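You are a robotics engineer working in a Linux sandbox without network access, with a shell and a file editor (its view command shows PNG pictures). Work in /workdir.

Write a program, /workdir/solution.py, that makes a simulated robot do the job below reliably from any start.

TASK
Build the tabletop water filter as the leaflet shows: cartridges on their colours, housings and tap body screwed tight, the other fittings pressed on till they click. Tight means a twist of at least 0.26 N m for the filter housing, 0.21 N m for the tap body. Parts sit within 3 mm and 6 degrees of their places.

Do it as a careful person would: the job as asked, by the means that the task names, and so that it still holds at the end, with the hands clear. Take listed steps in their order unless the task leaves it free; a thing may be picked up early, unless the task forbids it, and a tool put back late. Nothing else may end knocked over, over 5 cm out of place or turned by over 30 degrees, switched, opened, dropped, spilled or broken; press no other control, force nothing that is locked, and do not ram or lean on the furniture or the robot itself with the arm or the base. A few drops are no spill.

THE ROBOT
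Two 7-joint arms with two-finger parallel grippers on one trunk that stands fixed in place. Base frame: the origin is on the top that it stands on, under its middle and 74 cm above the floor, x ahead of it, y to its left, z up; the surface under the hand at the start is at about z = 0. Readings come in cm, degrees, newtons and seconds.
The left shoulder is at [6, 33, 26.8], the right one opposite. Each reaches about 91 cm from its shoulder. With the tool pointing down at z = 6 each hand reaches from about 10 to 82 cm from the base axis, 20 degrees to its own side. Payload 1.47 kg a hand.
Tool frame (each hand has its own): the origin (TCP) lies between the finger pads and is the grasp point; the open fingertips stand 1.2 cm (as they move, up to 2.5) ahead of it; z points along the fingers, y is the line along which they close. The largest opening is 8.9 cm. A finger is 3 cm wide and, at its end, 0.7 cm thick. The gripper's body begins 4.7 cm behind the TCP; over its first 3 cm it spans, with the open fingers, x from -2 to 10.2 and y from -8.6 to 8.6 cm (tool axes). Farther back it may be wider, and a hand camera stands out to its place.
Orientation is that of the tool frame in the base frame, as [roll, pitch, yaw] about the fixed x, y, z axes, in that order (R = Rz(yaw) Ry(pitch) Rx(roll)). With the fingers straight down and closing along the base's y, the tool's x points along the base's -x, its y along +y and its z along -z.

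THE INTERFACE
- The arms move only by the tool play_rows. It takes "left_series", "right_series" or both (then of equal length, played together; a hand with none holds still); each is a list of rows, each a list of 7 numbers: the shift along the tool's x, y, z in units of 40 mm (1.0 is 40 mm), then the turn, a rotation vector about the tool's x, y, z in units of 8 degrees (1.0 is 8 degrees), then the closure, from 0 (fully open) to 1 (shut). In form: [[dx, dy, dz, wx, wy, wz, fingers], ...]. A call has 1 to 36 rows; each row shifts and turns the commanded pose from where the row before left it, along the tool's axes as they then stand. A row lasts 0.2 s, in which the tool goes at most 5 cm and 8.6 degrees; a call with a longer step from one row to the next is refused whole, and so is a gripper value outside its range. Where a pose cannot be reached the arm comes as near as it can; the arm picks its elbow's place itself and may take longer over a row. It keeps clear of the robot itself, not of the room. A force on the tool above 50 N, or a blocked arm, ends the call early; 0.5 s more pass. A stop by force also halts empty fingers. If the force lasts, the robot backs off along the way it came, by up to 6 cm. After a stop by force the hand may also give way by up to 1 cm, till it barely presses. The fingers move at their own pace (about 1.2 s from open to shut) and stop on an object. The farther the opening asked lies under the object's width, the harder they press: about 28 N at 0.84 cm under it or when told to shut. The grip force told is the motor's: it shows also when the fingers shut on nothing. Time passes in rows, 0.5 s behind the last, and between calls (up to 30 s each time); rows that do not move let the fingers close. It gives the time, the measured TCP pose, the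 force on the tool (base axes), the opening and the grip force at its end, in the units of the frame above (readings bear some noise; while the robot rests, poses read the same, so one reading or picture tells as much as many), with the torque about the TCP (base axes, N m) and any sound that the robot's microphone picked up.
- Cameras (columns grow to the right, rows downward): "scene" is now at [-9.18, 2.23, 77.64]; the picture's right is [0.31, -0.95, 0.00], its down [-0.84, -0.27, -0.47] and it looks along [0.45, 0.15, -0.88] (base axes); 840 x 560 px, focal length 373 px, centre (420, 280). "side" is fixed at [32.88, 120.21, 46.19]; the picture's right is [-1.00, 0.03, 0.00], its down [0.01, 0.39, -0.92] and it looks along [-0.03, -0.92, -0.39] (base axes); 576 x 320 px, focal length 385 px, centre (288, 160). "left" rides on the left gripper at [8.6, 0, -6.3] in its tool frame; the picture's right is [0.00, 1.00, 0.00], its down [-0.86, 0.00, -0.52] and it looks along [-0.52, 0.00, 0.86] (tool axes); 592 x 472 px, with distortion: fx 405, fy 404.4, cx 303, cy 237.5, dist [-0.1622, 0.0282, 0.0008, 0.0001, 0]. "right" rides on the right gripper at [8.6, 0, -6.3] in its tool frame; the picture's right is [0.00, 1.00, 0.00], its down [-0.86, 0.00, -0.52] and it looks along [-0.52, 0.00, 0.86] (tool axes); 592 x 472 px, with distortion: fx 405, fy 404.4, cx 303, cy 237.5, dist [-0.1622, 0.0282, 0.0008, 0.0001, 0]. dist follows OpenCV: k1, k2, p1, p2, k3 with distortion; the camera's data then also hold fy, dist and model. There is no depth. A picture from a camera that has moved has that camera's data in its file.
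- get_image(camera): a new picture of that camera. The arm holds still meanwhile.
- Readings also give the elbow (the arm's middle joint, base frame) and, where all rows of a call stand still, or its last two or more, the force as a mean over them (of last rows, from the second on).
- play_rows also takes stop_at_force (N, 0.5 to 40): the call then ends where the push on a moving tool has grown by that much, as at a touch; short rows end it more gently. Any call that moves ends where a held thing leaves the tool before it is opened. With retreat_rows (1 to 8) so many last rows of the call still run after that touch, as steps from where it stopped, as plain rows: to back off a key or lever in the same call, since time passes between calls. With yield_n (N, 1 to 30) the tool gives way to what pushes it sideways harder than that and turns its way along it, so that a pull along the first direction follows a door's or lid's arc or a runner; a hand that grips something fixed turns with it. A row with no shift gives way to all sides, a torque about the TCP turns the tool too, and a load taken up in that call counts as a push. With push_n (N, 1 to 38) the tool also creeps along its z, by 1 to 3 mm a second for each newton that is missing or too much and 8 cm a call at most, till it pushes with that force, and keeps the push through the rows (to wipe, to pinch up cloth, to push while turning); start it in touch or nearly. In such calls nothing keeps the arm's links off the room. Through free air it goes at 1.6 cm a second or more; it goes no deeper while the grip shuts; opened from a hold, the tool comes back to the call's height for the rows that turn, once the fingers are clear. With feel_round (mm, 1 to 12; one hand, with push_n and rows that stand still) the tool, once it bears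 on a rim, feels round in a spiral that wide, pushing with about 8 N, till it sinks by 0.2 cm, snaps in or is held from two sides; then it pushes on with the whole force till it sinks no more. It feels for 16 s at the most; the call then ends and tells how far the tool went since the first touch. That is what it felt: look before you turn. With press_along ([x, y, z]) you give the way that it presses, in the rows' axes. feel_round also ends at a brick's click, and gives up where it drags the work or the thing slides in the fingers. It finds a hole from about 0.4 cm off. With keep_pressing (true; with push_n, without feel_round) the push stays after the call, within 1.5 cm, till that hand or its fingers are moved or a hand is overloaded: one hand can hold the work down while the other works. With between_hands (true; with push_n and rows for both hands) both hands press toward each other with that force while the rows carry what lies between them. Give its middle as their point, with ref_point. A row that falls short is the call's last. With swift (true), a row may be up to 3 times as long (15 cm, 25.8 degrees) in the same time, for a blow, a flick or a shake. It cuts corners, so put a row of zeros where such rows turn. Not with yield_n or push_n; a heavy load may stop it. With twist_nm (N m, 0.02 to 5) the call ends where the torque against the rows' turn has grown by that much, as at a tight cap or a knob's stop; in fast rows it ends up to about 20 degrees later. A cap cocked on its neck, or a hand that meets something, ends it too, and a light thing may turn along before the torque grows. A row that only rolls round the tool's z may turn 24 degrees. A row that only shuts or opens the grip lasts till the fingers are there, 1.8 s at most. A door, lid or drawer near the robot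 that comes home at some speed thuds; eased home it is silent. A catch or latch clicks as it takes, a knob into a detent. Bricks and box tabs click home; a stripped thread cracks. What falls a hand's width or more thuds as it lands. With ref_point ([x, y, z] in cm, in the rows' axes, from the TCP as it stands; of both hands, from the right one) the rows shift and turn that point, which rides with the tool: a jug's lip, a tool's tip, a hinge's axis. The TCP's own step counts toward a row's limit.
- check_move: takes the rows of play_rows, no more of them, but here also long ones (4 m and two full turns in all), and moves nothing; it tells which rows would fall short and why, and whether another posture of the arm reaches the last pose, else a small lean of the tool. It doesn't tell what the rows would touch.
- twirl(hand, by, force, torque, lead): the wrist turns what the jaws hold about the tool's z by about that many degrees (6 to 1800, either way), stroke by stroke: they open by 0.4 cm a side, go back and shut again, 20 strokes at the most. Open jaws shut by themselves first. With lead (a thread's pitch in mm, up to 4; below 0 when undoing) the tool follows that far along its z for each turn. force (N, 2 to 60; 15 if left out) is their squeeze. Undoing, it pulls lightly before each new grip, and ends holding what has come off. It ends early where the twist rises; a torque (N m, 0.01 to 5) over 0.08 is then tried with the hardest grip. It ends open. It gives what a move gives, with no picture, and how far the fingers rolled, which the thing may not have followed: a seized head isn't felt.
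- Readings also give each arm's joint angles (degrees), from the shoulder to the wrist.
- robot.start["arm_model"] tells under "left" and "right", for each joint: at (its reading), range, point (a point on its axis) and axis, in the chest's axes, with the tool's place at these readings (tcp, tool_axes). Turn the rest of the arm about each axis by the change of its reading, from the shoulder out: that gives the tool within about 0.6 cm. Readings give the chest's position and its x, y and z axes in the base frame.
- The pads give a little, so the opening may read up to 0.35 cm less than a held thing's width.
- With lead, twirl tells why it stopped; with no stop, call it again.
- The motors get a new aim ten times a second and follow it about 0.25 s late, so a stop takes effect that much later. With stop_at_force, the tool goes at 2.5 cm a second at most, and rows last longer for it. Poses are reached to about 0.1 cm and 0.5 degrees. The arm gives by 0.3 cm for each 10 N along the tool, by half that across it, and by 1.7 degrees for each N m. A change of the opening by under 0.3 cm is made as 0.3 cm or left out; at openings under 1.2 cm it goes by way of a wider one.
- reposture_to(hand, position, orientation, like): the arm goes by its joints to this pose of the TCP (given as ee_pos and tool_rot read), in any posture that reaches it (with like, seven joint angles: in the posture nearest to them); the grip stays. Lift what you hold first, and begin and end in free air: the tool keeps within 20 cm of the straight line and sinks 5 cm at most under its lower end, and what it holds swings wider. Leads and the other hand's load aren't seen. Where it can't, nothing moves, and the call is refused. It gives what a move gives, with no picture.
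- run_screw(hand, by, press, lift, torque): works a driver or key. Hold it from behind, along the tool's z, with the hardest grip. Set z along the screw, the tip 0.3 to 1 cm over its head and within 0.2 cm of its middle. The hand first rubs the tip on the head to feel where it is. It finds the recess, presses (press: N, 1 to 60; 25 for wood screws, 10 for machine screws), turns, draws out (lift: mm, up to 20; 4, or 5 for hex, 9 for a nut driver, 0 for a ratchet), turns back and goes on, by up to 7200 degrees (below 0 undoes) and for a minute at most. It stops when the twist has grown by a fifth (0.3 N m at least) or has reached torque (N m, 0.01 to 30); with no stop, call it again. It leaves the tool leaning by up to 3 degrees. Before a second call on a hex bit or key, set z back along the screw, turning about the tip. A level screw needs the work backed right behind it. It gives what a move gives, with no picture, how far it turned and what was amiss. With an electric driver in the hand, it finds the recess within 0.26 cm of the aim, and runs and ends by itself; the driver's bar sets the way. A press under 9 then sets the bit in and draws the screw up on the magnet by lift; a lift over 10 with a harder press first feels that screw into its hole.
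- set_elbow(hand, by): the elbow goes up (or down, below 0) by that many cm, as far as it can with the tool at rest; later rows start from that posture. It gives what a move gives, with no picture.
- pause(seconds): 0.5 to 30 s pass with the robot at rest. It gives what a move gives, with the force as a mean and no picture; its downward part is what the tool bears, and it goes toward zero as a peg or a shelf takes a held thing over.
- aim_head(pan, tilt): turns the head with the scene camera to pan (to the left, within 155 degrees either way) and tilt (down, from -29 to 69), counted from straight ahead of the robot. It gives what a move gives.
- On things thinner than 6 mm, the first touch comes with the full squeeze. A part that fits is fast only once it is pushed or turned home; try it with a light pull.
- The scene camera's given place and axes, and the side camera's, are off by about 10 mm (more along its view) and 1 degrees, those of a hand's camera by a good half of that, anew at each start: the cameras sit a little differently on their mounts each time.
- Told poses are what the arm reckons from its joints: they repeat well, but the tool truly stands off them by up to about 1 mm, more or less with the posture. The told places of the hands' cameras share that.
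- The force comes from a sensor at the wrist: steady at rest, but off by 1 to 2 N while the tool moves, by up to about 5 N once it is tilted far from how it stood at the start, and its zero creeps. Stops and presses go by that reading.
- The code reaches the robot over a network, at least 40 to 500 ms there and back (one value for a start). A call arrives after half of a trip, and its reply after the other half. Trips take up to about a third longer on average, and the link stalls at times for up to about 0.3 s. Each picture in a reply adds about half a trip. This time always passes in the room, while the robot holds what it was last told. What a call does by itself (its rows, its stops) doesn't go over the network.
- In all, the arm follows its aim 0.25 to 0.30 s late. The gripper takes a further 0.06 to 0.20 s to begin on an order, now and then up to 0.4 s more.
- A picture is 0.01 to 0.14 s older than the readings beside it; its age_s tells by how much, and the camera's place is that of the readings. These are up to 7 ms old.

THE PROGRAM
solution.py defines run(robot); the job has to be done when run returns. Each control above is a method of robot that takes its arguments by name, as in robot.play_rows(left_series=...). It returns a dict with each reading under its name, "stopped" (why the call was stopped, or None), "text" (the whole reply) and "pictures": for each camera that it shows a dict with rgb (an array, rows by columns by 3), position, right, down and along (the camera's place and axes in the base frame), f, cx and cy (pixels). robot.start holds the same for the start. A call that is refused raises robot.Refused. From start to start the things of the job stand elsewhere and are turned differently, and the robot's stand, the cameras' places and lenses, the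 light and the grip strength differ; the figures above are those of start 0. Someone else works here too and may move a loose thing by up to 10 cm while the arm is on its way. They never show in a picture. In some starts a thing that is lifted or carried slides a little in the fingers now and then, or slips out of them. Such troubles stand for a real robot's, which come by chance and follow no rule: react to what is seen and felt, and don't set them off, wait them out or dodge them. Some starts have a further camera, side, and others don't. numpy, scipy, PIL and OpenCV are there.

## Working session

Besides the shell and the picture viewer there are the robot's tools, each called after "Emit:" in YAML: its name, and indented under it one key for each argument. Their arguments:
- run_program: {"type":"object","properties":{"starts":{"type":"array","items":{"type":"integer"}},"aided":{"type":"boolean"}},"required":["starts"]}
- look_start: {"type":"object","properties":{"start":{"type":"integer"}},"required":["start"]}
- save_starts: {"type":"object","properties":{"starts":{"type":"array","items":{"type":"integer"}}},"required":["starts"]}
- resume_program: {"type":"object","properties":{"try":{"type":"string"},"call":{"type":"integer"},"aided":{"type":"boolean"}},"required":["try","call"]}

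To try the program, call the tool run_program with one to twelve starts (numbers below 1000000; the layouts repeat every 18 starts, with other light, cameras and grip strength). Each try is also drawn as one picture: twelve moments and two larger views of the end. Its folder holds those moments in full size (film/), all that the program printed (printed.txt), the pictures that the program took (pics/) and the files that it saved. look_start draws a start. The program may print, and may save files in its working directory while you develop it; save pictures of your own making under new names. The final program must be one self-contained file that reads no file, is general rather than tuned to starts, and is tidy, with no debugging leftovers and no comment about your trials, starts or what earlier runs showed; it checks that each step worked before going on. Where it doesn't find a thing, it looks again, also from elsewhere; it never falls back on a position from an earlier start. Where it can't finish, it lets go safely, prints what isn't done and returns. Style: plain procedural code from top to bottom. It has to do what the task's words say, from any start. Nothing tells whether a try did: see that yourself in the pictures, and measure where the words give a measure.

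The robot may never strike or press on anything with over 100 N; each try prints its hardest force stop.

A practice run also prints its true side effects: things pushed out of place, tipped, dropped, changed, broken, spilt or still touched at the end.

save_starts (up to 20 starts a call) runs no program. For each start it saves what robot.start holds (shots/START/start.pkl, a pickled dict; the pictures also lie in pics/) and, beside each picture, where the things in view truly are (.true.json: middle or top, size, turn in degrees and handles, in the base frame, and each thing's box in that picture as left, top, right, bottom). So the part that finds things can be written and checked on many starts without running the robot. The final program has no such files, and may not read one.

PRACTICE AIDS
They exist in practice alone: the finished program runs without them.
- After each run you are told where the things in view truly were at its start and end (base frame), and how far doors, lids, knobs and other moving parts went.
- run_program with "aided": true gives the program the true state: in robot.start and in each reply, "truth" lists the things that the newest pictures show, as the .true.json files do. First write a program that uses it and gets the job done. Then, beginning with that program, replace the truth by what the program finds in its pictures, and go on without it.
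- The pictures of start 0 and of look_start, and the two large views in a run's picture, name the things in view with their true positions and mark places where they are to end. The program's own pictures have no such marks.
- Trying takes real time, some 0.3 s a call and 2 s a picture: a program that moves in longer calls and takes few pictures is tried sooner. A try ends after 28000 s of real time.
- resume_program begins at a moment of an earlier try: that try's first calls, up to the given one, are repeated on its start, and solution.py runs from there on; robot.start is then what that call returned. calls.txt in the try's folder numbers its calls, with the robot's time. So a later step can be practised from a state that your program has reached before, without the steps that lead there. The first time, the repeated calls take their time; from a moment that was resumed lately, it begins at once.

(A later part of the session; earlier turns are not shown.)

```bash
cd /workdir; cat src/30_move.py src/40_shapes.py src/50_see.py
```

```text
# ---------------------------------------------------------------- moving

CELL, MAP_CORNER, MAP_SHAPE = 0.25, np.array([-60.0, -120.0]), (640, 960)
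TRAVEL_HEIGHT = 12.5  # what travels stays above every loose thing
ROLL_LIMIT = 165  # of the last joint
PARKS = (115, 160)  # bearings at which an idle arm's shoulder bulges away from the middle of the table


def cells(points):
    index = ((points[..., :2] - MAP_CORNER) / CELL).astype(int)
    return np.clip(index[..., 0], 0, MAP_SHAPE[0] - 1), np.clip(index[..., 1], 0, MAP_SHAPE[1] - 1)


def widened(heights, margin):
    size = 2 * int(round(margin / CELL)) + 1
    return cv2.dilate(heights, cv2.getStructuringElement(cv2.MORPH_ELLIPSE, (size, size)))


def headroom(heights, points):
    """How far the points stay above the height map at the least (over the last axis of a stack)."""
    return (points[..., 2] - heights[cells(points)]).min(axis=-1)


def polar(hand, pose):
    """A pose as bearing and distance from the shoulder, height, lean (two numbers) and yaw, both from the bearing."""
    offset = pose[:3, 3] - S[hand]["points"][1]
    local = turn(UP, -bearing(offset)) @ pose
    lean = np.cross(-UP, local[:3, 2])
    angle = np.degrees(np.arctan2(np.linalg.norm(lean), -local[2, 2]))
    lean *= angle / max(np.linalg.norm(lean), 1e-9)
    yaw = bearing((nudged(np.eye(4), np.r_[0, 0, 0, -lean]) @ local)[:3, 0])
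    return np.array([bearing(offset), np.hypot(*offset[:2]), pose[2, 3], lean[0], lean[1], yaw])


def from_polar(hand, values):
    around, distance, height, lean_x, lean_y, yaw = values
    x, y, _ = S[hand]["points"][1] + distance * heading(around)
    return nudged(placed(x, y, height, around), (0, 0, 0, lean_x, lean_y, 0)) @ pointing_down((0, 0, 0), yaw)


def rows_apart(start, goal, step=4.9):
    return max(np.linalg.norm((goal - start)[:3, 3]) / step, np.linalg.norm(turn_vector(inverse(start) @ goal)) / 8.4)


def line(start, goal, step=4.9):
    """Poses on the straight way to the goal, a row apart."""
    way, rotation = goal[:3, 3] - start[:3, 3], turn_vector(inverse(start) @ goal)
    count = int(rows_apart(start, goal, step)) + 1
    return [shift(*(way * k / count)) @ nudged(start, np.r_[0, 0, 0, rotation * k / count])
            for k in range(1, count + 1)]


def through(start, corners):
    """Poses on the straight ways from corner to corner, a row apart."""
    poses = [start]
    for corner in corners:
        if np.abs(corner - poses[-1]).max() > 1e-3:
            poses += line(poses[-1], corner)
    return poses[1:]


def roll_sense(hand):
    """1 where the last joint turns the tool about its z, -1 where against it."""
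    return np.sign(S[hand]["axes"][6] @ S[hand]["rest"][:3, 2])


def lean(pose):
    return np.degrees(np.arccos(np.clip(-pose[2, 2], -1, 1)))


def posture(hand, pose):
    """The joint angles that put the tool at the pose with the elbow up, or None."""
    angles, place = np.array([0, 0, 0, 100.0, 0, 80, 0]), polar(hand, pose)
    if place[1] > 84:
        return None
    home = polar(hand, forward(hand, angles)[0])
    angles[0] = np.sign(S[hand]["axes"][0][2]) * wrap(place[0] - home[0])
    angles[6] = roll_sense(hand) * home[5]
    for part in (0.5, 1):
        angles = solve(hand, angles, from_polar(hand, [place[0], *(home + part * (place - home))[1:5], 0]), 12)
        if angles is None:
            return None
    angles[6] = wrap(angles[6] + turn_vector(inverse(forward(hand, angles)[0]) @ pose)[2] * roll_sense(hand))
    return angles if abs(angles[6]) < ROLL_LIMIT else None


def is_clear(hand, angles, points, others, room):
    """Whether the arm keeps off its joints' ends, the rest of the robot and the room."""
    if angles is None or joint_margin(hand, angles) < 6:
        return False
    apart, balls = self_gap(hand, angles, points[::3], others)
    return apart > S["margin"][0] and headroom(room["widest"], balls[12:, :3] - balls[12:, 3:] * UP) > 0.5


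def follow(hand, angles, poses, points, others, room):
    """The joint angles after rows through the poses, or None where the arm cannot go or would touch something."""
    for pose in poses:
        angles = None if angles is None else solve(hand, angles, pose)
        if not is_clear(hand, angles, points, others, room):
            return None
    return angles


def rest_of_robot(hand):
    return np.vstack([MAST, standing_balls(OTHER[hand], joints(OTHER[hand]))])


def lacking_height(pose, points, room, floor):
    """How far the tool has to be raised to be above the floor and well above all that is under it."""
    skin = carry(pose, points)
    return max(2.2 - headroom(room["wide"], skin), floor - skin[:, 2].min())


def exits(pose, points, room, extra):
    """The ways from a pose to the height of travel, as corners: straight up, or first back along a leaning tool."""
    ways = [[pose]]
    for lift in sorted({max(1.5 - headroom(room["roomy"], carry(pose, points)), 0), 0}, reverse=True):
        back = line(raised(pose, lift), raised(pose, lift) @ shift(0, 0, -11), 1)
        if lean(pose) > 10 and all(headroom(room["roomy"], carry(spot, points)) > 0.5 for spot in back):
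            ways.append([pose, raised(pose, lift), back[-1]])
    return [way + [raised(way[-1], max(lacking_height(way[-1], points, room, TRAVEL_HEIGHT) + extra, 0))] for way in ways]


def sweep(stops, step):
    """Joint angles on the even way from stop to stop, at most step apart."""
    return [angles for first, last in pairwise(stops)
            for angles in np.linspace(first, last, int(np.abs((last - first) * (1, 1, 1, 1, 1, 1, 0.4)).max() / step) + 2)[1:]]


def route(hand, start, angles, goal, points, room, others):
    """A free way to the goal: poses up, stops in joint angles, poses down, and the angles at its end; or None."""
    if np.linalg.norm((goal - start)[:2, 3]) < 6 and np.linalg.norm(turn_vector(inverse(start) @ goal)) < 35:
        level = line(raised(start, max(goal[2, 3] - start[2, 3], 0)), raised(goal, max(start[2, 3] - goal[2, 3], 0)), 1)
        lift = max(0.8 - min(headroom(room["near"], carry(pose, points)) for pose in level), 0)
        poses = through(start, [raised(start, level[0][2, 3] + lift - start[2, 3]), raised(level[-1], lift), goal])
        end = follow(hand, angles, poses, points, others, room)
        if end is not None:
            return poses, [], [], end
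    for extra in (0.5, 5, 12):
        for out, into in product(exits(start, points, room, extra), exits(goal, points, room, extra)):
            up, down = through(start, out), through(into[-1], into[::-1])
            first, last = follow(hand, angles, up, points, others, room), posture(hand, into[-1])
            end = follow(hand, last, down, points, others, room)
            if first is None or end is None:
                continue
            for stops in ([first, last], [first, np.r_[first[0], last[1:]], last], [first, np.r_[last[0], first[1:]], last]):
                if all(lacking_height(forward(hand, angles)[0], points, room, TRAVEL_HEIGHT) < 0.7
                       and is_clear(hand, angles, points, others, room) for angles in sweep(stops, 6)):
                    return up, stops, down, end
    return None


def command(name, **arguments):
    """Calls one of the robot's controls and keeps its readings."""
    try:
        S["reading"], S["fine"] = getattr(S["robot"], name)(**arguments), {}
    except S["robot"].Refused as refusal:
        raise Trouble("a move was refused: %s" % refusal) from None
    S["heard"] += str(S["reading"].get("heard") or "")
    if "left the tool" in (S["reading"].get("stopped") or ""):
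        raise Lost("it has slipped out of the fingers")
    return S["reading"]


def rows_through(start, poses, width):
    rows = []
    for pose in poses:
        step = inverse(start) @ pose
        closure = np.clip(1 - width / FULL_OPEN, 0, 1)
        rows.append([float(value) for value in (*step[:3, 3] / 4, *turn_vector(step) / 8, closure)])
        start = pose
    return rows


def play(hand, poses, **options):
    """Takes the tool through the poses; returns why it stopped early, or None."""
    for first in range(0, len(poses), 34):
        part = poses[first:first + 34]
        part = line(tool(hand), part[0], 4.98) + part[1:]
        reply = command("play_rows", **{hand + "_series": rows_through(tool(hand), part, S[hand]["grip"])}, **options)
        if reply["stopped"]:
            return reply["stopped"]
    return None


def check_free(hand, stopped):
    """Checks that a move through free air has met nothing; the robot also stops by itself short of its own body."""
    if stopped and "near" not in stopped:
        S["bumps"] += 1
        raise (Halt if S["bumps"] > 2 else Trouble)("the %s arm has met something" % hand)


def go(hand, poses):
    """Takes the tool through the poses in free air; returns whether it got to the last."""
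    if poses:
        check_free(hand, play(hand, poses + poses[-1:]))
    return not poses or np.linalg.norm(tool(hand)[:3, 3] - poses[-1][:3, 3]) < 0.6


def swing(hand, angles, halvings=3):
    """Takes the arm by its joints to the angles, in shorter swings if a long one is refused; returns whether it could."""
    pose = forward(hand, angles)[0]
    rotation = Rotation.from_matrix(pose[:3, :3]).as_euler("xyz", degrees=True)
    try:
        reply = command("reposture_to", hand=hand, position=pose[:3, 3].tolist(), orientation=rotation.tolist(),
                        like=angles.tolist())
    except Trouble:
        return halvings > 0 and all(swing(hand, stop, halvings - 1) for stop in ((joints(hand) + angles) / 2, angles))
    check_free(hand, reply["stopped"])
    return not reply["stopped"]


def tool_points(hand):
    return hand_points(max(S[hand]["grip"], opening(hand)), S[hand]["load"])


def free_way(hand, goal, margins=MARGINS):
    """A route from where the arm is, with the first of the margins that allows one."""
    for S["margin"] in margins:
        way = route(hand, tool(hand), joints(hand), goal, tool_points(hand), S["room"], rest_of_robot(hand))
        if way:
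            return way
    return None


def park_pose(hand):
    return from_polar(hand, [SIDE[hand] * S["park"], 42, 44, 0, 0, 0])


def choose_park(around):
    S["park"] = around
    for hand in HANDS:
        S[hand]["parked"] = posture(hand, park_pose(hand))


def back_off(hand):
    """Moves the tool a little, the way that takes the arm farthest from the rest of the robot."""
    start, points, others, options = tool(hand), tool_points(hand), rest_of_robot(hand), []
    for *step, roll in product((-2.5, 0, 2.5), (-2.5, 0, 2.5), (0, 2.5), (-25, 0, 25)):
        poses = line(start, shift(*step) @ start @ turn(UP, roll), 1)
        angles = solve(hand, joints(hand), poses[-1], 12)
        if (angles is not None and joint_margin(hand, angles) > 6
                and all(headroom(S["room"]["near"], carry(pose, points)) > 0.3 for pose in poses)):
            options.append((self_gap(hand, angles, points, others)[0], poses))
    if options:
        play(hand, max(options, key=lambda option: option[0])[1], stop_at_force=8)


def drive(hand, up, stops, down, end):
    """Follows a route, in rows if the posture stays good that way, or else by joints; returns whether it got through."""
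    corners = [tool(hand)] + up
    for pose, beyond in pairwise(forward(hand, angles)[0] for angles in sweep(stops, 1)):
        corners += [pose] if rows_apart(corners[-1], beyond) > 1 else []
    poses = through(tool(hand), corners + [forward(hand, last)[0] for last in stops[-1:]] + down)
    by_rows = follow(hand, joints(hand), poses, tool_points(hand), rest_of_robot(hand), S["room"])
    if not stops or by_rows is not None and np.abs(by_rows - end).max() < 20:
        return go(hand, poses)
    return go(hand, up) and all(swing(hand, angles) for angles in sweep(stops, 80)) and go(hand, down)


def travel(hand, goal, detour=True):
    """Takes the tool to the goal through free air; out of a tight spot it backs off first, or goes by way of its park."""
    for attempt in range(4):
        way = free_way(hand, goal)
        if way and drive(hand, *way):
            return
        note("no way" if not way else "fell short", hand, attempt, said())
        if detour and attempt == 1:
            park(hand)
        elif detour and attempt > 1 and not way:
            break
        else:
            back_off(hand)
    raise Trouble("there is no free way for the %s hand" % hand)


def is_parked(hand):
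    return np.linalg.norm(tool(hand)[:3, 3] - park_pose(hand)[:3, 3]) < 2


def park(hand):
    """Takes the arm out of the way."""
    if not is_parked(hand):
        travel(hand, park_pose(hand), False)


def make_room(hand):
    """Parks the other arm; a hand that is close to that arm's shoulder is taken away first."""
    if not is_parked(OTHER[hand]) and np.linalg.norm((tool(hand)[:3, 3] - S[OTHER[hand]]["points"][1])[:2]) < 35:
        with suppress(Trouble):
            park(hand)
    park(OTHER[hand])

# ---------------------------------------------------------------- the shapes of things
# A solid is (colour, corner points, core line); a shape is a set of convex solids.

def rod(colour, start, end, radius, end_radius=None, sides=36):
    start, end = np.array(start, float), np.array(end, float)
    axis = (end - start) / np.linalg.norm(end - start)
    across = np.cross(axis, (0, 1, 0) if abs(axis[1]) < 0.9 else (1, 0, 0))
    across /= np.linalg.norm(across)
    angles = np.arange(sides)[:, None] * 2 * np.pi / sides
    circle = np.cos(angles) * across + np.sin(angles) * np.cross(axis, across)
    return colour, np.vstack([start + radius * circle, end + (end_radius or radius) * circle]), (start, end)


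def lathe(*sections, at=(0, 0)):
    """Upright round solids, each given as (colour, bottom, top, radius[, radius at the top])."""
    return [rod(colour, (*at, bottom), (*at, top), *radii) for colour, bottom, top, *radii in sections]


def block(colour, low, high):
    corners = np.array([(x, y, z) for x in (low[0], high[0]) for y in (low[1], high[1]) for z in (low[2], high[2])], float)
    middle, half = corners.mean(axis=0), np.ptp(corners, axis=0) / 2
    along = np.where(half == half.max(), half - np.median(half), 0)
    return colour, corners, (middle - along, middle + along)


def hoop(colour, inner, outer, bottom, top, at=(0, 0), count=12):
    solids = []
    for k in range(count):
        rays = np.array([heading(360 * (k + part) / count) for part in np.linspace(0, 1, 4)])
        corners = np.vstack([rays * radius + (*at, z) for radius in (inner, outer) for z in (bottom, top)])
        solids.append((colour, corners, (corners[0], corners[3])))
    return solids


def frame(colour, length, width, wall, bottom, top, at=(0, 0)):
    (x, y), a, b = at, length / 2, width / 2
    return ([block(colour, (x - a, y + k, bottom), (x + a, y + k + wall, top)) for k in (-b, b - wall)]
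            + [block(colour, (x + k, y - b, bottom), (x + k + wall, y + b, top)) for k in (-a, a - wall)])
< truncated lines 333-436 >
... 2.0),
                         ("chrome", 3.25, 3.41, 2.0, 1.89), ("face", 3.41, 3.42, 1.89))),
    "orange elbow": elbow_shape("orange"),
    "red elbow": elbow_shape("red"),
    "spout": spout_shape(),
}

# ---------------------------------------------------------------- seeing

WIDTH, HEIGHT = 720, 560  # of a picture without its distortion
MOUNT = np.array([[0, -0.8558, -0.5173, 8.62], [1, 0, 0, 0], [0, -0.5173, 0.8558, -6.35], [0, 0, 0, 1]])

COLOURS = {  # hue, saturation, its spread along and across, brightness, its spread as a logarithm
    "red": (1, 0.62, 0.16, 0.06, 0.50, 0.6), "orange": (24, 0.80, 0.10, 0.05, 0.58, 0.6),
    "yellow": (43, 0.78, 0.14, 0.06, 0.52, 0.7), "green": (141, 0.54, 0.14, 0.07, 0.35, 0.8),
    "blue": (220, 0.65, 0.14, 0.06, 0.42, 0.8), "pink": (-21, 0.44, 0.09, 0.05, 0.52, 0.6),
    "wood": (31, 0.46, 0.10, 0.04, 0.48, 0.5), "tray": (214, 0.14, 0.045, 0.035, 0.32, 0.4),
    "black": (20, 0.05, 0.14, 0.10, 0.12, 0.55), "grey": (20, 0.01, 0.06, 0.04, 0.33, 0.35),
    "white": (30, 0.04, 0.08, 0.05, 0.74, 0.28)}
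WOOD = (1.3, 1.0, 0.685)  # red, green and blue of the table in white light
CONTRAST = {"black": -1, "hole": -1, "finger": -1, "white": 1, "rim": 1}  # darker or lighter than what is beside it


def colour_shares(pixels):
    """For pixels (..., 3), the chance of each of COLOURS (..., 11)."""
    red, green, blue = np.moveaxis(np.asarray(pixels, np.float32), -1, 0)[..., None]
    value = np.maximum(np.maximum(red, green), blue) + 3
    a, b = (red - (green + blue) / 2) / value, (green - blue) * 0.866 / value
    stretch = (value - 3 - np.minimum(np.minimum(red, green), blue)) / value / (np.hypot(a, b) + 1e-6)
    a, b = a * stretch, b * stretch
    hue, saturation, along, across, light, spread = np.array(list(COLOURS.values()), np.float32).T
    cos, sin = np.cos(np.radians(hue)), np.sin(np.radians(hue))
    miss = (((a * cos + b * sin - saturation) / along) ** 2 + ((b * cos - a * sin) / across) ** 2
            + ((np.log(value / 255) - np.log(light)) / spread) ** 2)
    chance = (1 + miss / 8) ** -4
    return chance / (chance.sum(axis=-1, keepdims=True) + 0.02)


def make_view(hand, picture):
    lens = np.array([[picture["f"], 0, picture["cx"]], [0, picture["fy"], picture["cy"]], [0, 0, 1]])
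    pinhole = np.array([[picture["f"], 0, WIDTH / 2], [0, picture["f"], HEIGHT / 2], [0, 0, 1]])
    x, y = cv2.initUndistortRectifyMap(lens, np.array(picture["dist"]), None, pinhole, (WIDTH, HEIGHT), cv2.CV_32FC1)
    rows, columns = picture["rgb"].shape[:2]
    image = cv2.GaussianBlur(cv2.remap(picture["rgb"], x, y, cv2.INTER_CUBIC, borderMode=cv2.BORDER_REPLICATE), (0, 0), 0.6)
    eye = shift(*picture["position"])
    eye[:3, :3] = Rotation.from_matrix(np.array([picture["right"], picture["down"], picture["along"]]).T).as_matrix()
    return {"hand": hand, "told": eye @ inverse(MOUNT), "read": read_pose(hand), "opening": opening(hand),
            "focal": picture["f"], "image": image, "filled": (x > 3) & (x < columns - 4) & (y > 3) & (y < rows - 4)}


def look(hand):
    view = make_view(hand, S["robot"].get_image(camera=hand)["pictures"][hand])
    S["views"] = S["views"][-19:] + [view]
    S["fine"][hand] = tool_of(view)
    return view


def tool_of(view):
    """The tool's pose at a picture: the camera's told place is finer than the reading, but has a steady bias."""
    bias = S[view["hand"]]["bias"]
    pose = bias @ view["told"]
    pose[:3, 3] = view["told"][:3, 3] + bias[:3, 3]
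    return pose


def camera(view):
    return tool_of(view) @ S[view["hand"]]["mount"]


def before(view, pose):
    """The pose in the camera's own frame."""
    return inverse(camera(view)) @ pose


def project(view, seen, points):
    """The pixels of a thing's points, given the thing's pose in the camera's frame."""
    points = carry(seen, points)
    return points[..., :2] / np.maximum(points[..., 2:], 0.5) * view["focal"] + (WIDTH / 2, HEIGHT / 2)


def on_level(view, pixels, height):
    """Where the pixels' rays meet a level plane."""
    eye = camera(view)
    rays = np.c_[(pixels - (WIDTH / 2, HEIGHT / 2)) / view["focal"], np.ones(len(pixels))] @ eye[:3, :3].T
    return eye[:3, 3] + rays * ((height - eye[2, 3]) / np.minimum(rays[:, 2:], -1e-3))


def pick(image, pixels):
    spots = np.round(pixels).astype(int)
    return image[np.clip(spots[..., 1], 0, image.shape[0] - 1), np.clip(spots[..., 0], 0, image.shape[1] - 1)]


def middle(form, pose):
    return carry(pose, form["middle"])


def in_sight(view, form, pose):
    seen = before(view, pose)
    depth = middle(form, seen)[2]
    off = np.abs(project(view, seen, form["middle"]) - (WIDTH / 2, HEIGHT / 2)) - (WIDTH / 2, HEIGHT / 2)
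    return depth > 2 and off.max() < form["radius"] * view["focal"] / depth


def paint(mask, view, form, seen, value):
    pixels = np.clip(project(view, seen, form["points"]), -3000, 3000).astype(np.int32)
    for first, last in form["spans"]:
        cv2.fillConvexPoly(mask, cv2.convexHull(pixels[first:last]), value)


def open_part(view, hiders=(), fingers=True):
    """The pixels that show neither the fingers nor any of the hiders (shape, pose)."""
    hidden = np.zeros((HEIGHT, WIDTH), np.uint8)
    if fingers:
        paint(hidden, view, finger_shape(view["opening"]), inverse(S[view["hand"]]["mount"]), 1)
        hidden = cv2.dilate(hidden, np.ones((S[view["hand"]]["finger margin"],) * 2, np.uint8))
    for form, pose in hiders:
        if in_sight(view, form, pose):
            paint(hidden, view, form, before(view, pose), 1)
    return view["filled"] & (cv2.dilate(hidden, np.ones((5, 5), np.uint8)) == 0)


def outline(view, form, seen, most=300):
    """Points on a shape's visible edges, their outward normals in the picture and the colours inside of them."""
    pixels = np.clip(project(view, seen, form["points"]), -3000, 3000).astype(np.float32)
    eye, start, run = inverse(seen)[:3, 3], form["cores"][:, 0], form["cores"][:, 1] - form["cores"][:, 0]
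    part = np.clip(((eye - start) * run).sum(axis=1) / ((run ** 2).sum(axis=1) + 1e-9), 0.002, 0.998)
    distance = np.linalg.norm(start + part[:, None] * run - eye, axis=1)
    labels, sides = np.zeros((HEIGHT, WIDTH), np.uint8), []
    for k in np.argsort(-distance):
        first, last = form["spans"][k]
        hull = cv2.convexHull(pixels[first:last], returnPoints=False).ravel() + first
        cv2.fillConvexPoly(labels, (pixels[hull] * 16).astype(np.int32), int(k + 1), shift=4)
        sides.append((hull, np.append(hull[1:], hull[0]), np.full(len(hull), k)))
    tail, head, solid = np.hstack(sides)
    step = pixels[head] - pixels[tail]
    length = np.linalg.norm(step, axis=1) + 1e-6
    total = np.cumsum(length)
    along = np.arange(0, total[-1], max(1.5, total[-1] / 12 / most))
    side = np.searchsorted(total, along)
    part = (1 - (total[side] - along) / length[side])[:, None]
    normals = step[side, ::-1] * (1, -1) / length[side, None]
    spots, solid = pixels[tail[side]] + part * step[side], solid[side]
    colours = np.array([""] + form["colours"])
    inner, outer = pick(labels, spots - 1.4 * normals), pick(labels, spots + 1.8 * normals)
    keep = np.flatnonzero((inner == solid + 1) & (colours[inner] != colours[outer]) & (colours[inner] != "deck")
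                          & (np.r_[np.inf, distance][outer] > distance[solid]) & pick(view["filled"], spots))
    keep = keep[np.linspace(0, len(keep) - 1, min(most, len(keep))).astype(int)]
    points = form["points"][tail[side]] * (1 - part) + form["points"][head[side]] * part
    return points[keep], normals[keep], colours[inner[keep]]


def edges(view, spots, normals, colours, reach):
    """Along each normal: where edges lie and how well each suits the colour inside of it."""
    steps = np.arange(-reach - 2, reach + 2.5)
    lines = (spots[:, None] + steps[:, None] * normals[:, None]).astype(np.float32)
    beside = (normals[:, None, ::-1] * (0.8, -0.8)).astype(np.float32)
    samples = sum(cv2.remap(view["image"], lines + k * beside, None, cv2.INTER_LINEAR).astype(np.float32)
                  for k in (-1, 1)) * (0.5 / S[view["hand"]]["white"])
    slope = np.linalg.norm(samples[:, 2:] - samples[:, :-2], axis=2)
    left, peak, right = slope[:, :-2], slope[:, 1:-1], slope[:, 2:]
    offsets = steps[2:-2] + np.clip(0.5 * (left - right) / np.minimum(left - 2 * peak + right, -1e-6), -0.5, 0.5)
    light = samples.mean(axis=2)
    sharp = (peak / (light[:, 2:-2] + 30) / 0.16) ** 2
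    contrast = np.array([CONTRAST.get(colour, 0) for colour in colours])[:, None]
    suits = np.where(contrast * (light[:, :-4] - light[:, 4:]) < 0, 0.1, 1.0)
    for k, colour in enumerate(list(COLOURS)[:6]):
        rows = colours == colour
        if rows.any():
            share = colour_shares(samples[rows])[..., k]
            suits[rows] = np.clip(0.25 + 2 * (share[:, :-4] - share[:, 4:]), 0.1, 1)
    return offsets, ((peak >= left) & (peak > right)) * suits * sharp / (1 + sharp)


def align(items, slack, reaches):
    """Finds the changes that lay shapes on the pictures' edges.

    An item is (view, mask, shape, a function from the changes to the shape's pose in the camera's frame).
    Returns the changes, their spread, and for each item how many points were seen and how many lie on an edge.
    """
    change, stiffness = np.zeros(len(slack)), np.diag(np.asarray(slack, float) ** -2)
    spread, tally = np.array(slack, float), np.zeros((len(items), 2))
    for reach in reaches:
        found = []
        for k, (view, mask, form, seen) in enumerate(items):
            points, normals, colours = outline(view, form, seen(change), 500 if form["radius"] > 10 else 250)
            spots = project(view, seen(change), points)
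            keep = pick(mask, spots)
            if keep.sum() > 5:
                points, normals, spots = points[keep], normals[keep], spots[keep]
                moves = [((project(view, seen(change + 1e-3 * step), points) - spots) * normals).sum(axis=1) / 1e-3
                         for step in np.eye(len(slack))]
                found.append((np.array(moves).T, *edges(view, spots, normals, colours[keep], reach), np.full(len(spots), k)))
        if not found:
            break
        moves, offsets, strengths, owner = (np.concatenate(column) for column in zip(*found))
        step = np.zeros(len(slack))
        for blur in np.geomspace(reach * 0.6, max(0.7, reach * 0.2), 7):
            pull = strengths * np.exp(-0.5 * ((offsets - (moves @ step)[:, None]) / blur) ** 2)
            total = pull.sum(axis=1)
            weighted = moves.T * (total / (total + 0.2) / blur ** 2 / 8)
            aim = (pull * offsets).sum(axis=1) / (total + 1e-9)
            step = np.linalg.solve(weighted @ moves + stiffness, weighted @ aim - stiffness @ change)
        change = change + step
        spread = np.sqrt(np.diag(np.linalg.inv(weighted @ moves + stiffness)))
        support = (strengths * np.exp(-0.5 * (offsets - (moves @ step)[:, None]) ** 2 / 1.2 ** 2)).max(axis=1)
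        tally = np.array([np.bincount(owner, weights, len(items)) for weights in (None, support)]).T
    return change, spread, tally


def refine(sights, form, pose, axes, slack, reaches=(8, 4, 2)):
    """Fits one thing to the (view, mask) sights; slack is its freedom along and about the given axes.

    Returns the pose, the share of its outline that lies on edges, and the spread of the result.
    """
    def changed(change):
        return nudged(axes, change) @ inverse(axes) @ pose

    items = [(view, mask, form, lambda change, back=inverse(camera(view)): back @ changed(change)) for view, mask in sights]
    change, spread, tally = align(items, slack, reaches)
    return changed(change), tally[:, 1].sum() / (tally[:, 0].sum() + 15), spread


def learn_cast(hand, views, spots, colour):
    """Finds the colour cast of a hand's camera from spots of a known colour, if enough of them are well exposed."""
    pixels = np.vstack([pick(view["image"], shown[pick(open_part(view), shown)]) + 1.0
                        for view in views for shown in [project(view, before(view, np.eye(4)), spots)]])
    casts = pixels / pixels[:, 1:2] / colour
    good = (np.abs(np.log(casts / S[hand]["white"])).max(axis=1) < 0.25) & (pixels.max(axis=1) < 245)
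    if good.sum() > 30:
        S[hand]["white"] = np.median(casts[good], axis=0).astype(np.float32)
        for view in views:
            view.pop("shares", None)


def mount_by_fingers(views):
    """A first guess of the camera's mount, from where the fingers show; they alone are dark in all pictures."""
    plain = {**views[-1], "image": np.max([view["image"] for view in views], axis=0)}
    form, guesses, across = finger_shape(plain["opening"]), [], np.linspace(-1.2, 1.2, 5)
    for offset in product(across, across, (-1.5, 0, 1.5)):
        def seen(change, start=MOUNT @ shift(*offset)):
            return inverse(nudged(np.eye(4), change) @ start)

        change, _, tally = align([(plain, plain["filled"], form, seen)], [1] * 3 + [0.01] * 3, (30, 15, 8, 4))
        guesses.append((tally[0, 1] / (tally[0, 0] + 15), inverse(seen(change))))
    return max(guesses, key=lambda guess: guess[0])[1]


def fit_mount(views, mount, base, slack, reaches):
    """Fits the camera's mount and the base together; returns both, and the quality of the base's fit."""
    def changed(change):
        return nudged(np.eye(4), change[:6]) @ mount

    bases = [(view, open_part(view), SHAPES["base"],
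              lambda change, pose=tool_of(view): inverse(pose @ changed(change)) @ nudged(base, change[6:]))
             for view in views if in_sight(view, SHAPES["base"], base)]
    fingers = [(view, view["filled"], finger_shape(view["opening"]), lambda change: inverse(changed(change)))
               for view in views[-4:]]
    change, _, tally = align(bases + fingers, slack, reaches)
    return changed(change), nudged(base, change[6:]), tally[:len(bases), 1].sum() / (tally[:len(bases), 0].sum() + 15)


def calibrate(hand, views, base):
    """Finds how the camera sits on the hand from pictures of the fingers and of the base; returns the base's pose."""
    S[hand]["bias"] = nudged(np.eye(4), np.median(
        [np.r_[view["read"][:3, 3] - view["told"][:3, 3], turn_vector(view["read"] @ inverse(view["told"]))]
         for view in views], axis=0))
    guess, fits = mount_by_fingers(views), []
    for offset in sorted(product((0, -1.2, 1.2, -2.4, 2.4), repeat=2), key=np.linalg.norm):
        *rough, _ = fit_mount(views, guess, shift(*offset, 0) @ base,
                              [0.3, 0.3, 0.3, 1, 1, 0.01, 0.8, 0.8, 0.05, 0.05, 0.05, 3], (22, 14, 10, 8, 6))
        fits.append(fit_mount(views, *rough, [0.3, 0.3, 0.3, 1, 1, 0.6, 0.3, 0.3, 0.05, 0.05, 0.05, 1], (6, 4, 4, 2, 2)))
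        if fits[-1][2] > 0.57:
            break
    S[hand]["mount"], base, quality = max(fits, key=lambda fit: fit[2])
    S[hand]["finger margin"] = 9
    return base, quality
```

```bash
cd /workdir; sed -n 38,148p src/40_shapes.py; cat src/60_find.py
```

```text
    return ([block(colour, (x - a, y + k, bottom), (x + a, y + k + wall, top)) for k in (-b, b - wall)]
            + [block(colour, (x + k, y - b, bottom), (x + k + wall, y + b, top)) for k in (-a, a - wall)])


def beneath(solid, depth):
    """The solid, to be drawn before whatever stands on it."""
    return solid[0], solid[1], (np.array([0.0, 0.0, -depth]), np.array([0.0, 0.0, -depth - 1]))


def shape(solids):
    points = np.vstack([solid[1] for solid in solids])
    ends = np.cumsum([len(solid[1]) for solid in solids])
    middle = (points.min(axis=0) + points.max(axis=0)) / 2
    return {"points": points, "spans": list(zip(np.r_[0, ends[:-1]], ends)), "middle": middle,
            "colours": [solid[0] for solid in solids], "cores": np.array([solid[2] for solid in solids], float),
            "radius": np.linalg.norm(points - middle, axis=1).max()}


def cartridge_shape(colour, pleats):
    return shape(lathe(("hole", -0.01, 0, 0.65), (colour, 0, 1.6, 1.9), (pleats, 1.6, 7.6, 1.8),
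                       (colour, 7.6, 9.2, 1.9), ("hole", 9.2, 9.21, 0.65)))


def elbow_shape(colour):
    return shape(lathe(("hole", -0.01, 0, 0.55), (colour, 0, 3.1, 0.9), (colour, 3.1, 3.4, 0.9, 0.65))
                 + [rod(colour, (0, -0.6, 2.5), (0, -1.9, 2.5), 0.7), rod("white", (0, -1.9, 2.5), (0, -2.2, 2.5), 0.6)])


def spout_shape():
    bend = [(3.35 - 3.35 * np.cos(a), 0, 7.0 + 3.35 * np.sin(a)) for a in np.radians(np.arange(0, 181, 15))]
    path = [(0, 0, 2.6)] + bend + [(6.7, 0, 6.15)]
    return shape(lathe(("chrome", 0, 2.2, 0.98), ("chrome", 2.2, 2.6, 0.98, 0.6))
                 + [rod("chrome", a, b, 0.6, sides=16) for a, b in zip(path, path[1:])]
                 + lathe(("black", 5.1, 6.15, 0.65), at=(6.7, 0)))


TOP, DECK = 3.8, 3.75  # heights of the base's marks and of its deck
SOCKETS = {"yellow": (-11.9, 3.3), "black": (-3.4, 3.3), "green": (5.1, 3.3)}
STUBS = {"red": (-13.9, -4.2), "orange": (-9.4, -4.2), "grey": (-4.4, -4.2), "blue": (0.6, -4.2), "pink": (12.93, 3.3)}
STUD, WELL_FRAME = (5.6, -4.2), (12.3, -4.02)
PEGS = [(4.0, 8.45), (-9.0, 8.55), (-9.0, -0.4), (-9.55, -8.4), (-4.05, -8.4)]  # on the right tray; the first bears the spout


def base_marks():
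    solids = []
    for colour, at in STUBS.items():
        solids += [beneath(lathe((colour, TOP, TOP + 0.02, 1.19), at=at)[0], 100)]
        solids += lathe(("white", TOP, TOP + 1.2, 0.5), ("white", TOP + 1.2, TOP + 1.32, 0.5, 0.4), at=at)
    for colour, (x, y) in SOCKETS.items():
        solids += [beneath(block(colour, (x - 2.98, -0.94, TOP), (x + 2.98, 0.14, TOP + 0.02)), 100),
                   beneath(lathe((colour, TOP, TOP + 0.05, 2.1), at=(x, y))[0], 100)]
        solids += hoop("white", 2.1, 2.34, TOP, TOP + 1.3, (x, y))
        solids += lathe((colour, TOP, TOP + 2.15, 0.6), (colour, TOP + 2.15, TOP + 2.35, 0.6, 0.4), at=(x, y))
    return (solids + lathe(("yellow", TOP, TOP + 1.55, 0.58), at=STUD)
            + frame("deck", 7.4, 6.4, 0.3, TOP, TOP + 0.5, WELL_FRAME))


def tray_shape(fittings):
    corners = np.array([(*(heading(a)[:2] * 1.3 + np.sign(heading(a)[:2]) * 11.35), z)
                        for a in np.arange(5, 360, 10) for z in (0, 0.5)])
    rim = [beneath(solid, 100) for solid in frame("tray", 25.1, 25.1, 0.4, 0.5, 0.8)]
    return shape([beneath(("tray", corners, None), 200)] + rim + fittings)


def grid_shape(bottom):
    slits = [block("hole", (x - 0.19, -2.08, 1.41), (x + 0.19, 2.08, 1.42)) for x in 0.68 * np.arange(-3.5, 4)]
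    plate = block("black", (-2.83, -2.36, bottom), (2.83, 2.36, 1.42))
    return shape([beneath(plate, 50)] + [beneath(slit, 25) for slit in slits]
                 + lathe(("black", 1.42, 2.62, 0.62), ("rim", 2.62, 2.63, 0.57), at=(2.06, 0)))


def finger_shape(width):
    tip, solids = fingertip(width) - 0.2, []
    for side in (-1, 1):
        for colour, back, thick, ahead in (("finger", 3.8, 0.72, 0), ("deck", 7.0, 1.1, 0.9), ("deck", 9.0, 3.5, 4.5)):
            inner, outer = sorted((side * width / 2, side * (width / 2 + thick)))
            solids.append(block(colour, (-1.45, inner, tip - back), (1.45, outer, tip - ahead)))
    return shape(solids)


SHAPES = {
    "base": shape([beneath(block("deck", (-16.4, -7.7, 0), (16.6, 7.3, DECK)), 200)] + base_marks()),
    "marks": shape(base_marks()),
    "socket": shape(lathe(("white", 0.4, 1.35, 2.3))),
    "ring tray": tray_shape([block("tray", (-11.8, y - 0.25, 0.5), (11.8, y + 0.25, 1.2)) for y in (-10.05, -7.65)]),
    "peg tray": tray_shape([block("tray", (6.45, y - 0.25, 0.5), (11.05, y + 0.25, 1.2)) for y in (-9.7, -8.1)]
                           + lathe(("grey", 0.5, 5.55, 0.69), at=(10.7, 8.55))
                           + [lathe(("grey", 0.5, 1.55, 0.48), at=at)[0] for at in PEGS]),
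    "ring": shape(hoop("red", 2.49, 2.8, 0, 0.42, count=24)),
    "yellow cartridge": cartridge_shape("yellow", "pleats"),
    "black cartridge": cartridge_shape("black", "black"),
    "green cartridge": cartridge_shape("green", "pleats"),
    "housing": shape(lathe(("blue", 0, 1.35, 2.78), ("clear", 1.35, 7.3, 2.7), ("blue", 7.3, 9.65, 2.8),
                           ("blue", 9.65, 10.2, 2.8, 2.1))),
    "drip well": shape(frame("grey", 6.54, 5.54, 0.3, 0, 1.56) + frame("rim", 6.55, 5.55, 0.19, 1.69, 1.74)
                       + [beneath(block("grey", (-3.27, -2.77, 0), (3.27, 2.77, 0.1)), 50)]),
    "tap washer": shape(lathe(("black", 0, 0.46, 1.9), ("black", 0.46, 0.6, 1.9, 1.76), ("face", 0.6, 0.61, 1.76),
                              ("bore", 0.61, 0.62, 0.66))),
    "mineral cartridge": shape(lathe(("hole", -0.01, 0, 0.52), ("pink", 0, 2.4, 1.6), ("white", 2.4, 6.4, 1.61),
                                     ("pink", 6.4, 7.8, 1.6), ("pink", 7.8, 8.4, 1.6, 1.07))),
    "drip grid": grid_shape(0),
    "seated drip grid": grid_shape(1.4),
    "tap body": shape(lathe(("hole", -0.01, 0, 0.7), ("chrome", 0, 4.63, 1.4), ("chrome", 4.63, 5.0, 1.4, 1.07),
                            ("yellow", 5.0, 6.3, 0.5))),
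    "flow knob": shape(lathe(("hole", -0.01, 0, 0.52), ("blue", 0, 1.95, 1.4), ("blue", 1.95, 2.24, 1.4, 1.12))),
    "gauge": shape(lathe(("hole", -0.01, 0, 0.52), ("yellow", 0, 1.8, 0.88), ("chrome", 1.8, 3.25, 2.0),
                         ("chrome", 3.25, 3.41, 2.0, 1.89), ("face", 3.41, 3.42, 1.89))),
    "orange elbow": elbow_shape("orange"),
    "red elbow": elbow_shape("red"),
    "spout": spout_shape(),
}

# ---------------------------------------------------------------- finding things

def resting(kind, tilt, spin=0):
    """A thing's rest on the ground, spun about its own axis and then tipped over toward +x."""
    pose = turn((0, 1, 0), tilt) @ turn(UP, spin)
    return shift(*-middle(SHAPES[kind], pose)[:2], -lowest(kind, pose)) @ pose


def lowest(kind, pose):
    return carry(pose, SHAPES[kind]["points"])[:, 2].min()


STANDING, LYING, ELBOW_LYING = [(0, 0)], [(90, 0)], [(90, 6), (90, 174)]
LOOKS = {  # a telling colour, where on the thing it is, the size of that patch, and the rests as tilt and spin
    "base": ("green", (*SOCKETS["green"], TOP), 1.2, STANDING),
    "housing": ("blue", (0, 0, 9), 1.5, STANDING + LYING),
    "green cartridge": ("green", (0, 0, 8.6), 1.0, STANDING + LYING),
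    "yellow cartridge": ("yellow", (0, 0, 8.6), 1.0, STANDING + LYING),
    "mineral cartridge": ("pink", (0, 0, 7.4), 0.8, STANDING + LYING),
    "ring": ("red", (0, 0, 0.2), 2.1, STANDING),
    "red elbow": ("red", (0, 0, 2), 0.7, STANDING + ELBOW_LYING),
    "orange elbow": ("orange", (0, 0, 2), 0.7, STANDING + ELBOW_LYING),
    "flow knob": ("blue", (0, 0, 1.8), 0.8, STANDING),
    "gauge": ("white", (0, 0, 3.4), 1.0, STANDING),
    "drip grid": ("black", (0, 0, 1.4), 1.5, STANDING),
    "black cartridge": ("black", (0, 0, 7), 1.2, STANDING + LYING),
    "tap washer": ("black", (0, 0, 0.5), 1.0, STANDING),
    "tap body": ("yellow", (0, 0, 5.7), 0.4, STANDING + LYING),
    "drip well": ("grey", (0, 0, 1.0), 2.0, STANDING),
    "spout": ("black", (6.7, 0, 5.6), 0.5, [(93, 91), (93, -91)]),
}
FALLEN = {  # the same for further rests that a fall may leave
    "housing": ("blue", (0, 0, 0.7), 1.5, [(180, 0)]),
    "mineral cartridge": ("pink", (0, 0, 1), 0.8, [(180, 0)]),
    "flow knob": ("blue", (0, 0, 1.1), 0.8, LYING + [(180, 0)]),
    "gauge": ("yellow", (0, 0, 0.8), 0.5, LYING + [(58, 0), (180, 0)]),
}
GROUNDS = {"ring": 1.0, "tap washer": 1.0, "base": 0.0}  # first guesses of the height at which things rest
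FLAT = {"base", "ring tray", "peg tray"}  # other things stand on these
ROUND = {"housing", "green cartridge", "yellow cartridge", "black cartridge", "mineral cartridge", "ring",
         "flow knob", "gauge", "tap washer", "tap body"}


def upright(pose):
    return pose[2, 2] > 0.9


def share_map(view, colour):
    """The chance of a colour all over the picture, at half its size."""
    if "shares" not in view:
        small = cv2.resize(view["image"], (WIDTH // 2, HEIGHT // 2), interpolation=cv2.INTER_AREA)
        small = np.minimum(small / S[view["hand"]]["white"], 255).astype(int) // 4
        codes, where = np.unique(small @ (4096, 64, 1), return_inverse=True)
        table = colour_shares(np.stack([codes // 4096, codes // 64 % 64, codes % 64], axis=1) * 4 + 2)
        view["shares"] = (table * 255).astype(np.uint8), where.reshape(small.shape[:2]).astype(np.uint16)
    table, where = view["shares"]
    return table[where, list(COLOURS).index(colour)] / np.float32(255)


def hiders(view, kind, pose, things):
    """Those of the things that are nearer to the camera than this one."""
    eye = camera(view)[:3, 3]
    distance = np.linalg.norm(middle(SHAPES[kind], pose) - eye)
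    return [(SHAPES[thing["kind"]], thing["pose"]) for thing in things if thing["kind"] not in FLAT
            and (kind in FLAT or np.linalg.norm(middle(SHAPES[thing["kind"]], thing["pose"]) - eye) < distance)]


def edge_maps(view, low, high):
    """For a window of the picture: the strength of its edges in eight directions."""
    window = view["image"][low[1]:high[1], low[0]:high[0]].astype(np.float32)
    dx, dy = (cv2.Sobel(window, -1, *order, scale=0.25) for order in ((1, 0), (0, 1)))
    xx, xy, yy = ((a * b).sum(axis=2) for a, b in ((dx, dx), (dx, dy), (dy, dy)))
    sharp = (xx + yy) / ((window.mean(axis=2) + 30) * 0.16) ** 2
    strength = sharp / (1 + sharp)
    return np.array([cv2.dilate(strength * ((c * c * xx + 2 * c * s * xy + s * s * yy) / (xx + yy + 1e-3)) ** 6, None)
                     for c, s, _ in map(heading, np.arange(8) * 22.5)], np.float32)


def slide(view, mask, form, poses, reach):
    """Slides each pose's outline over the picture by up to reach pixels; returns the best score and pose of each."""
    outlines = []
    for pose in poses:
        points, normals, colours = outline(view, form, before(view, pose), 110)
        outlines.append((project(view, before(view, pose), points), normals, colours))
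    every = np.vstack([spots for spots, _, _ in outlines])
    if len(every) < 20:
        return []
    low, high = (every.min(axis=0) - reach - 6).astype(int), (every.max(axis=0) + reach + 7).astype(int)
    inner_low, inner_high = np.maximum(low, 0), np.minimum(high, (WIDTH, HEIGHT))
    window = np.s_[inner_low[1]:inner_high[1], inner_low[0]:inner_high[0]]
    border = [(inner_low[k] - low[k], high[k] - inner_high[k]) for k in (1, 0)]
    strengths = np.pad(edge_maps(view, inner_low, inner_high) * mask[window], [(0, 0)] + border)
    shown = np.pad(mask[window], border).ravel()
    names = [colour for colour in set(form["colours"]) if colour in COLOURS]
    shares = np.array([np.pad(cv2.resize(share_map(view, colour), (WIDTH, HEIGHT))[window], border) for colour in names]
                      + [np.full(strengths.shape[1:], 0.4, np.float32)]).ravel()
    stride, size, wide = max(2, int(reach / 14)), shown.size, strengths.shape[2]
    moves = np.stack(np.meshgrid(*[np.arange(-int(reach), int(reach) + 1, stride)] * 2), axis=-1).reshape(-1, 2)
    results = []
    for pose, (spots, normals, colours) in zip(poses, outlines):
        on, inside = ((np.round(spots - low - k * normals).astype(int) @ (1, wide))[:, None] + moves @ (1, wide) for k in (0, 2))
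        direction = np.round(np.arctan2(normals[:, 1], normals[:, 0]) * 8 / np.pi).astype(int) % 8
        layer = np.array([names.index(colour) if colour in names else len(names) for colour in colours], int)
        suits = np.minimum(0.15 + 1.5 * shares[inside + size * layer[:, None]], 1)
        scores = (strengths.ravel()[on + size * direction[:, None]] * suits).sum(axis=0) / (
            0.7 * shown[on].sum(axis=0) + 0.3 * len(spots) + 5)
        centre = middle(form, pose)
        pixel = project(view, before(view, pose), form["middle"]) + moves[scores.argmax()]
        results.append((scores.max(), shift(*(on_level(view, pixel[None], centre[2])[0] - centre)) @ pose))
    return results


def settle(kind, pose, views, others, reaches=(6, 3, 2), rise=0.5, lean=0.3):
    """Fits a resting thing to all views that show it; returns its pose, the fit's quality and its spread."""
    form = SHAPES[kind]
    sights = [(view, open_part(view, hiders(view, kind, pose, others))) for view in views if in_sight(view, form, pose)]
    return refine(sights, form, pose, shift(*middle(form, pose)), [1, 1, rise, lean, lean, 10], reaches)


def best_variant(kind, pose, views, others, reaches=(6, 3, 2), rise=0.5, lean=0.3):
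    """Fits a thing, also in those poses that are easily mistaken for this one; returns the best quality and pose."""
    variants, centre = [pose], shift(*middle(SHAPES[kind], pose))
    if kind == "drip grid" or kind in ROUND and not upright(pose):
        variants.append(centre @ turn(UP, 180) @ inverse(centre) @ pose)
    if kind.endswith("elbow") and not upright(pose):
        variants += [pose @ turn(UP, roll) for roll in (-25, 25)]
    if kind == "drip grid":
        variants += [variant @ shift(slot, 0, 0) for variant in variants for slot in (-0.68, 0.68)]
    fits = [settle(kind, variant, views, others, reaches, rise, lean) for variant in variants]
    pose, quality, _ = max(fits, key=lambda fit: fit[1] * (1.03 if fit is fits[0] else 1))
    return quality, pose


def patches(colour, size, view, mask):
    """Where the picture shows patches of a colour of about that size: (strength, pixel) pairs."""
    blur = size * view["focal"] / 2 / (camera(view)[2, 3] * 1.1)
    share = cv2.GaussianBlur(share_map(view, colour) * mask[::2, ::2], (0, 0), blur)
    span = 2 * int(blur) + 3
    rows, columns = np.nonzero((share >= cv2.dilate(share, np.ones((span, span), np.uint8))) & (share > 0.025))
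    return [(share[row, column], np.array([column, row]) * 2.0) for row, column in zip(rows, columns)]


def search(kind, looks, views, others, count=1, deck=False):
    """Looks for things of a kind that are not among the others, with deck also on the base: (quality, pose) pairs."""
    form, (colour, key, size, rests) = SHAPES[kind], looks
    known = [(SHAPES["marks" if deck and thing["kind"] == "base" else thing["kind"]], thing["pose"])
             for thing in others if thing["kind"] not in TRAYS]
    leads = []
    for view in views:
        for strength, pixel in patches(colour, size, view, open_part(view, known)):
            if any(on_ground(S["table"], on_level(view, pixel[None], height)[0]) for height in (1, key[2])):
                leads.append((strength / (1 + np.linalg.norm(pixel - (WIDTH / 2, HEIGHT / 2)) / 600), view, pixel))
    found = []
    for _, view, pixel in sorted(leads, key=lambda lead: -lead[0])[:14 * count * (1 + deck)]:
        sure = [{"kind": kind, "pose": pose} for quality, pose in found if quality > 0.55]
        if len(sure) >= count:
            break
        if not pick(open_part(view, [(form, thing["pose"]) for thing in sure], False), pixel):
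            continue
        results = []
        for (tilt, spin), ground in product(rests, [GROUNDS.get(kind, 0.25), DECK][:1 + deck]):
            step = 360 if kind in ROUND and tilt % 180 == 0 else 6 if kind == "base" else 12
            poses = [placed(0, 0, ground, yaw) @ resting(kind, tilt, spin) for yaw in range(0, 360, step)]
            spot = on_level(view, pixel[None], carry(poses[0], np.array(key))[2])[0]
            if ground < DECK or DECK in supports(kind, spot):
                poses = [shift(*(spot - carry(pose, np.array(key)))) @ pose for pose in poses]
                reach = (1.2 + 1.2 * size) * view["focal"] / np.linalg.norm(spot - camera(view)[:3, 3])
                mask = open_part(view, hiders(view, kind, poses[0], others + sure))
                results += sorted(slide(view, mask, form, poses, reach), key=lambda result: -result[0])[:2]
        for score, pose in sorted(results, key=lambda result: -result[0])[:3]:
            if score > 0.22:
                pose = settle(kind, pose, [view], others + sure, (5, 3), 0.01)[0]
                quality, pose = best_variant(kind, pose, views, others + sure, lean=6 if deck else 0.3)
                if on_ground(S["table"], middle(form, pose)):
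                    found.append((quality, pose))
        found = best_apart(form, found)
    return found[:count]


def best_apart(form, found):
    """The finds from best to worst, without those that overlap a better one."""
    kept = []
    for quality, pose in sorted(found, key=lambda find: -find[0]):
        if all(np.linalg.norm(middle(form, pose) - middle(form, other)) > 4.5 for _, other in kept):
            kept.append((quality, pose))
    return kept
```

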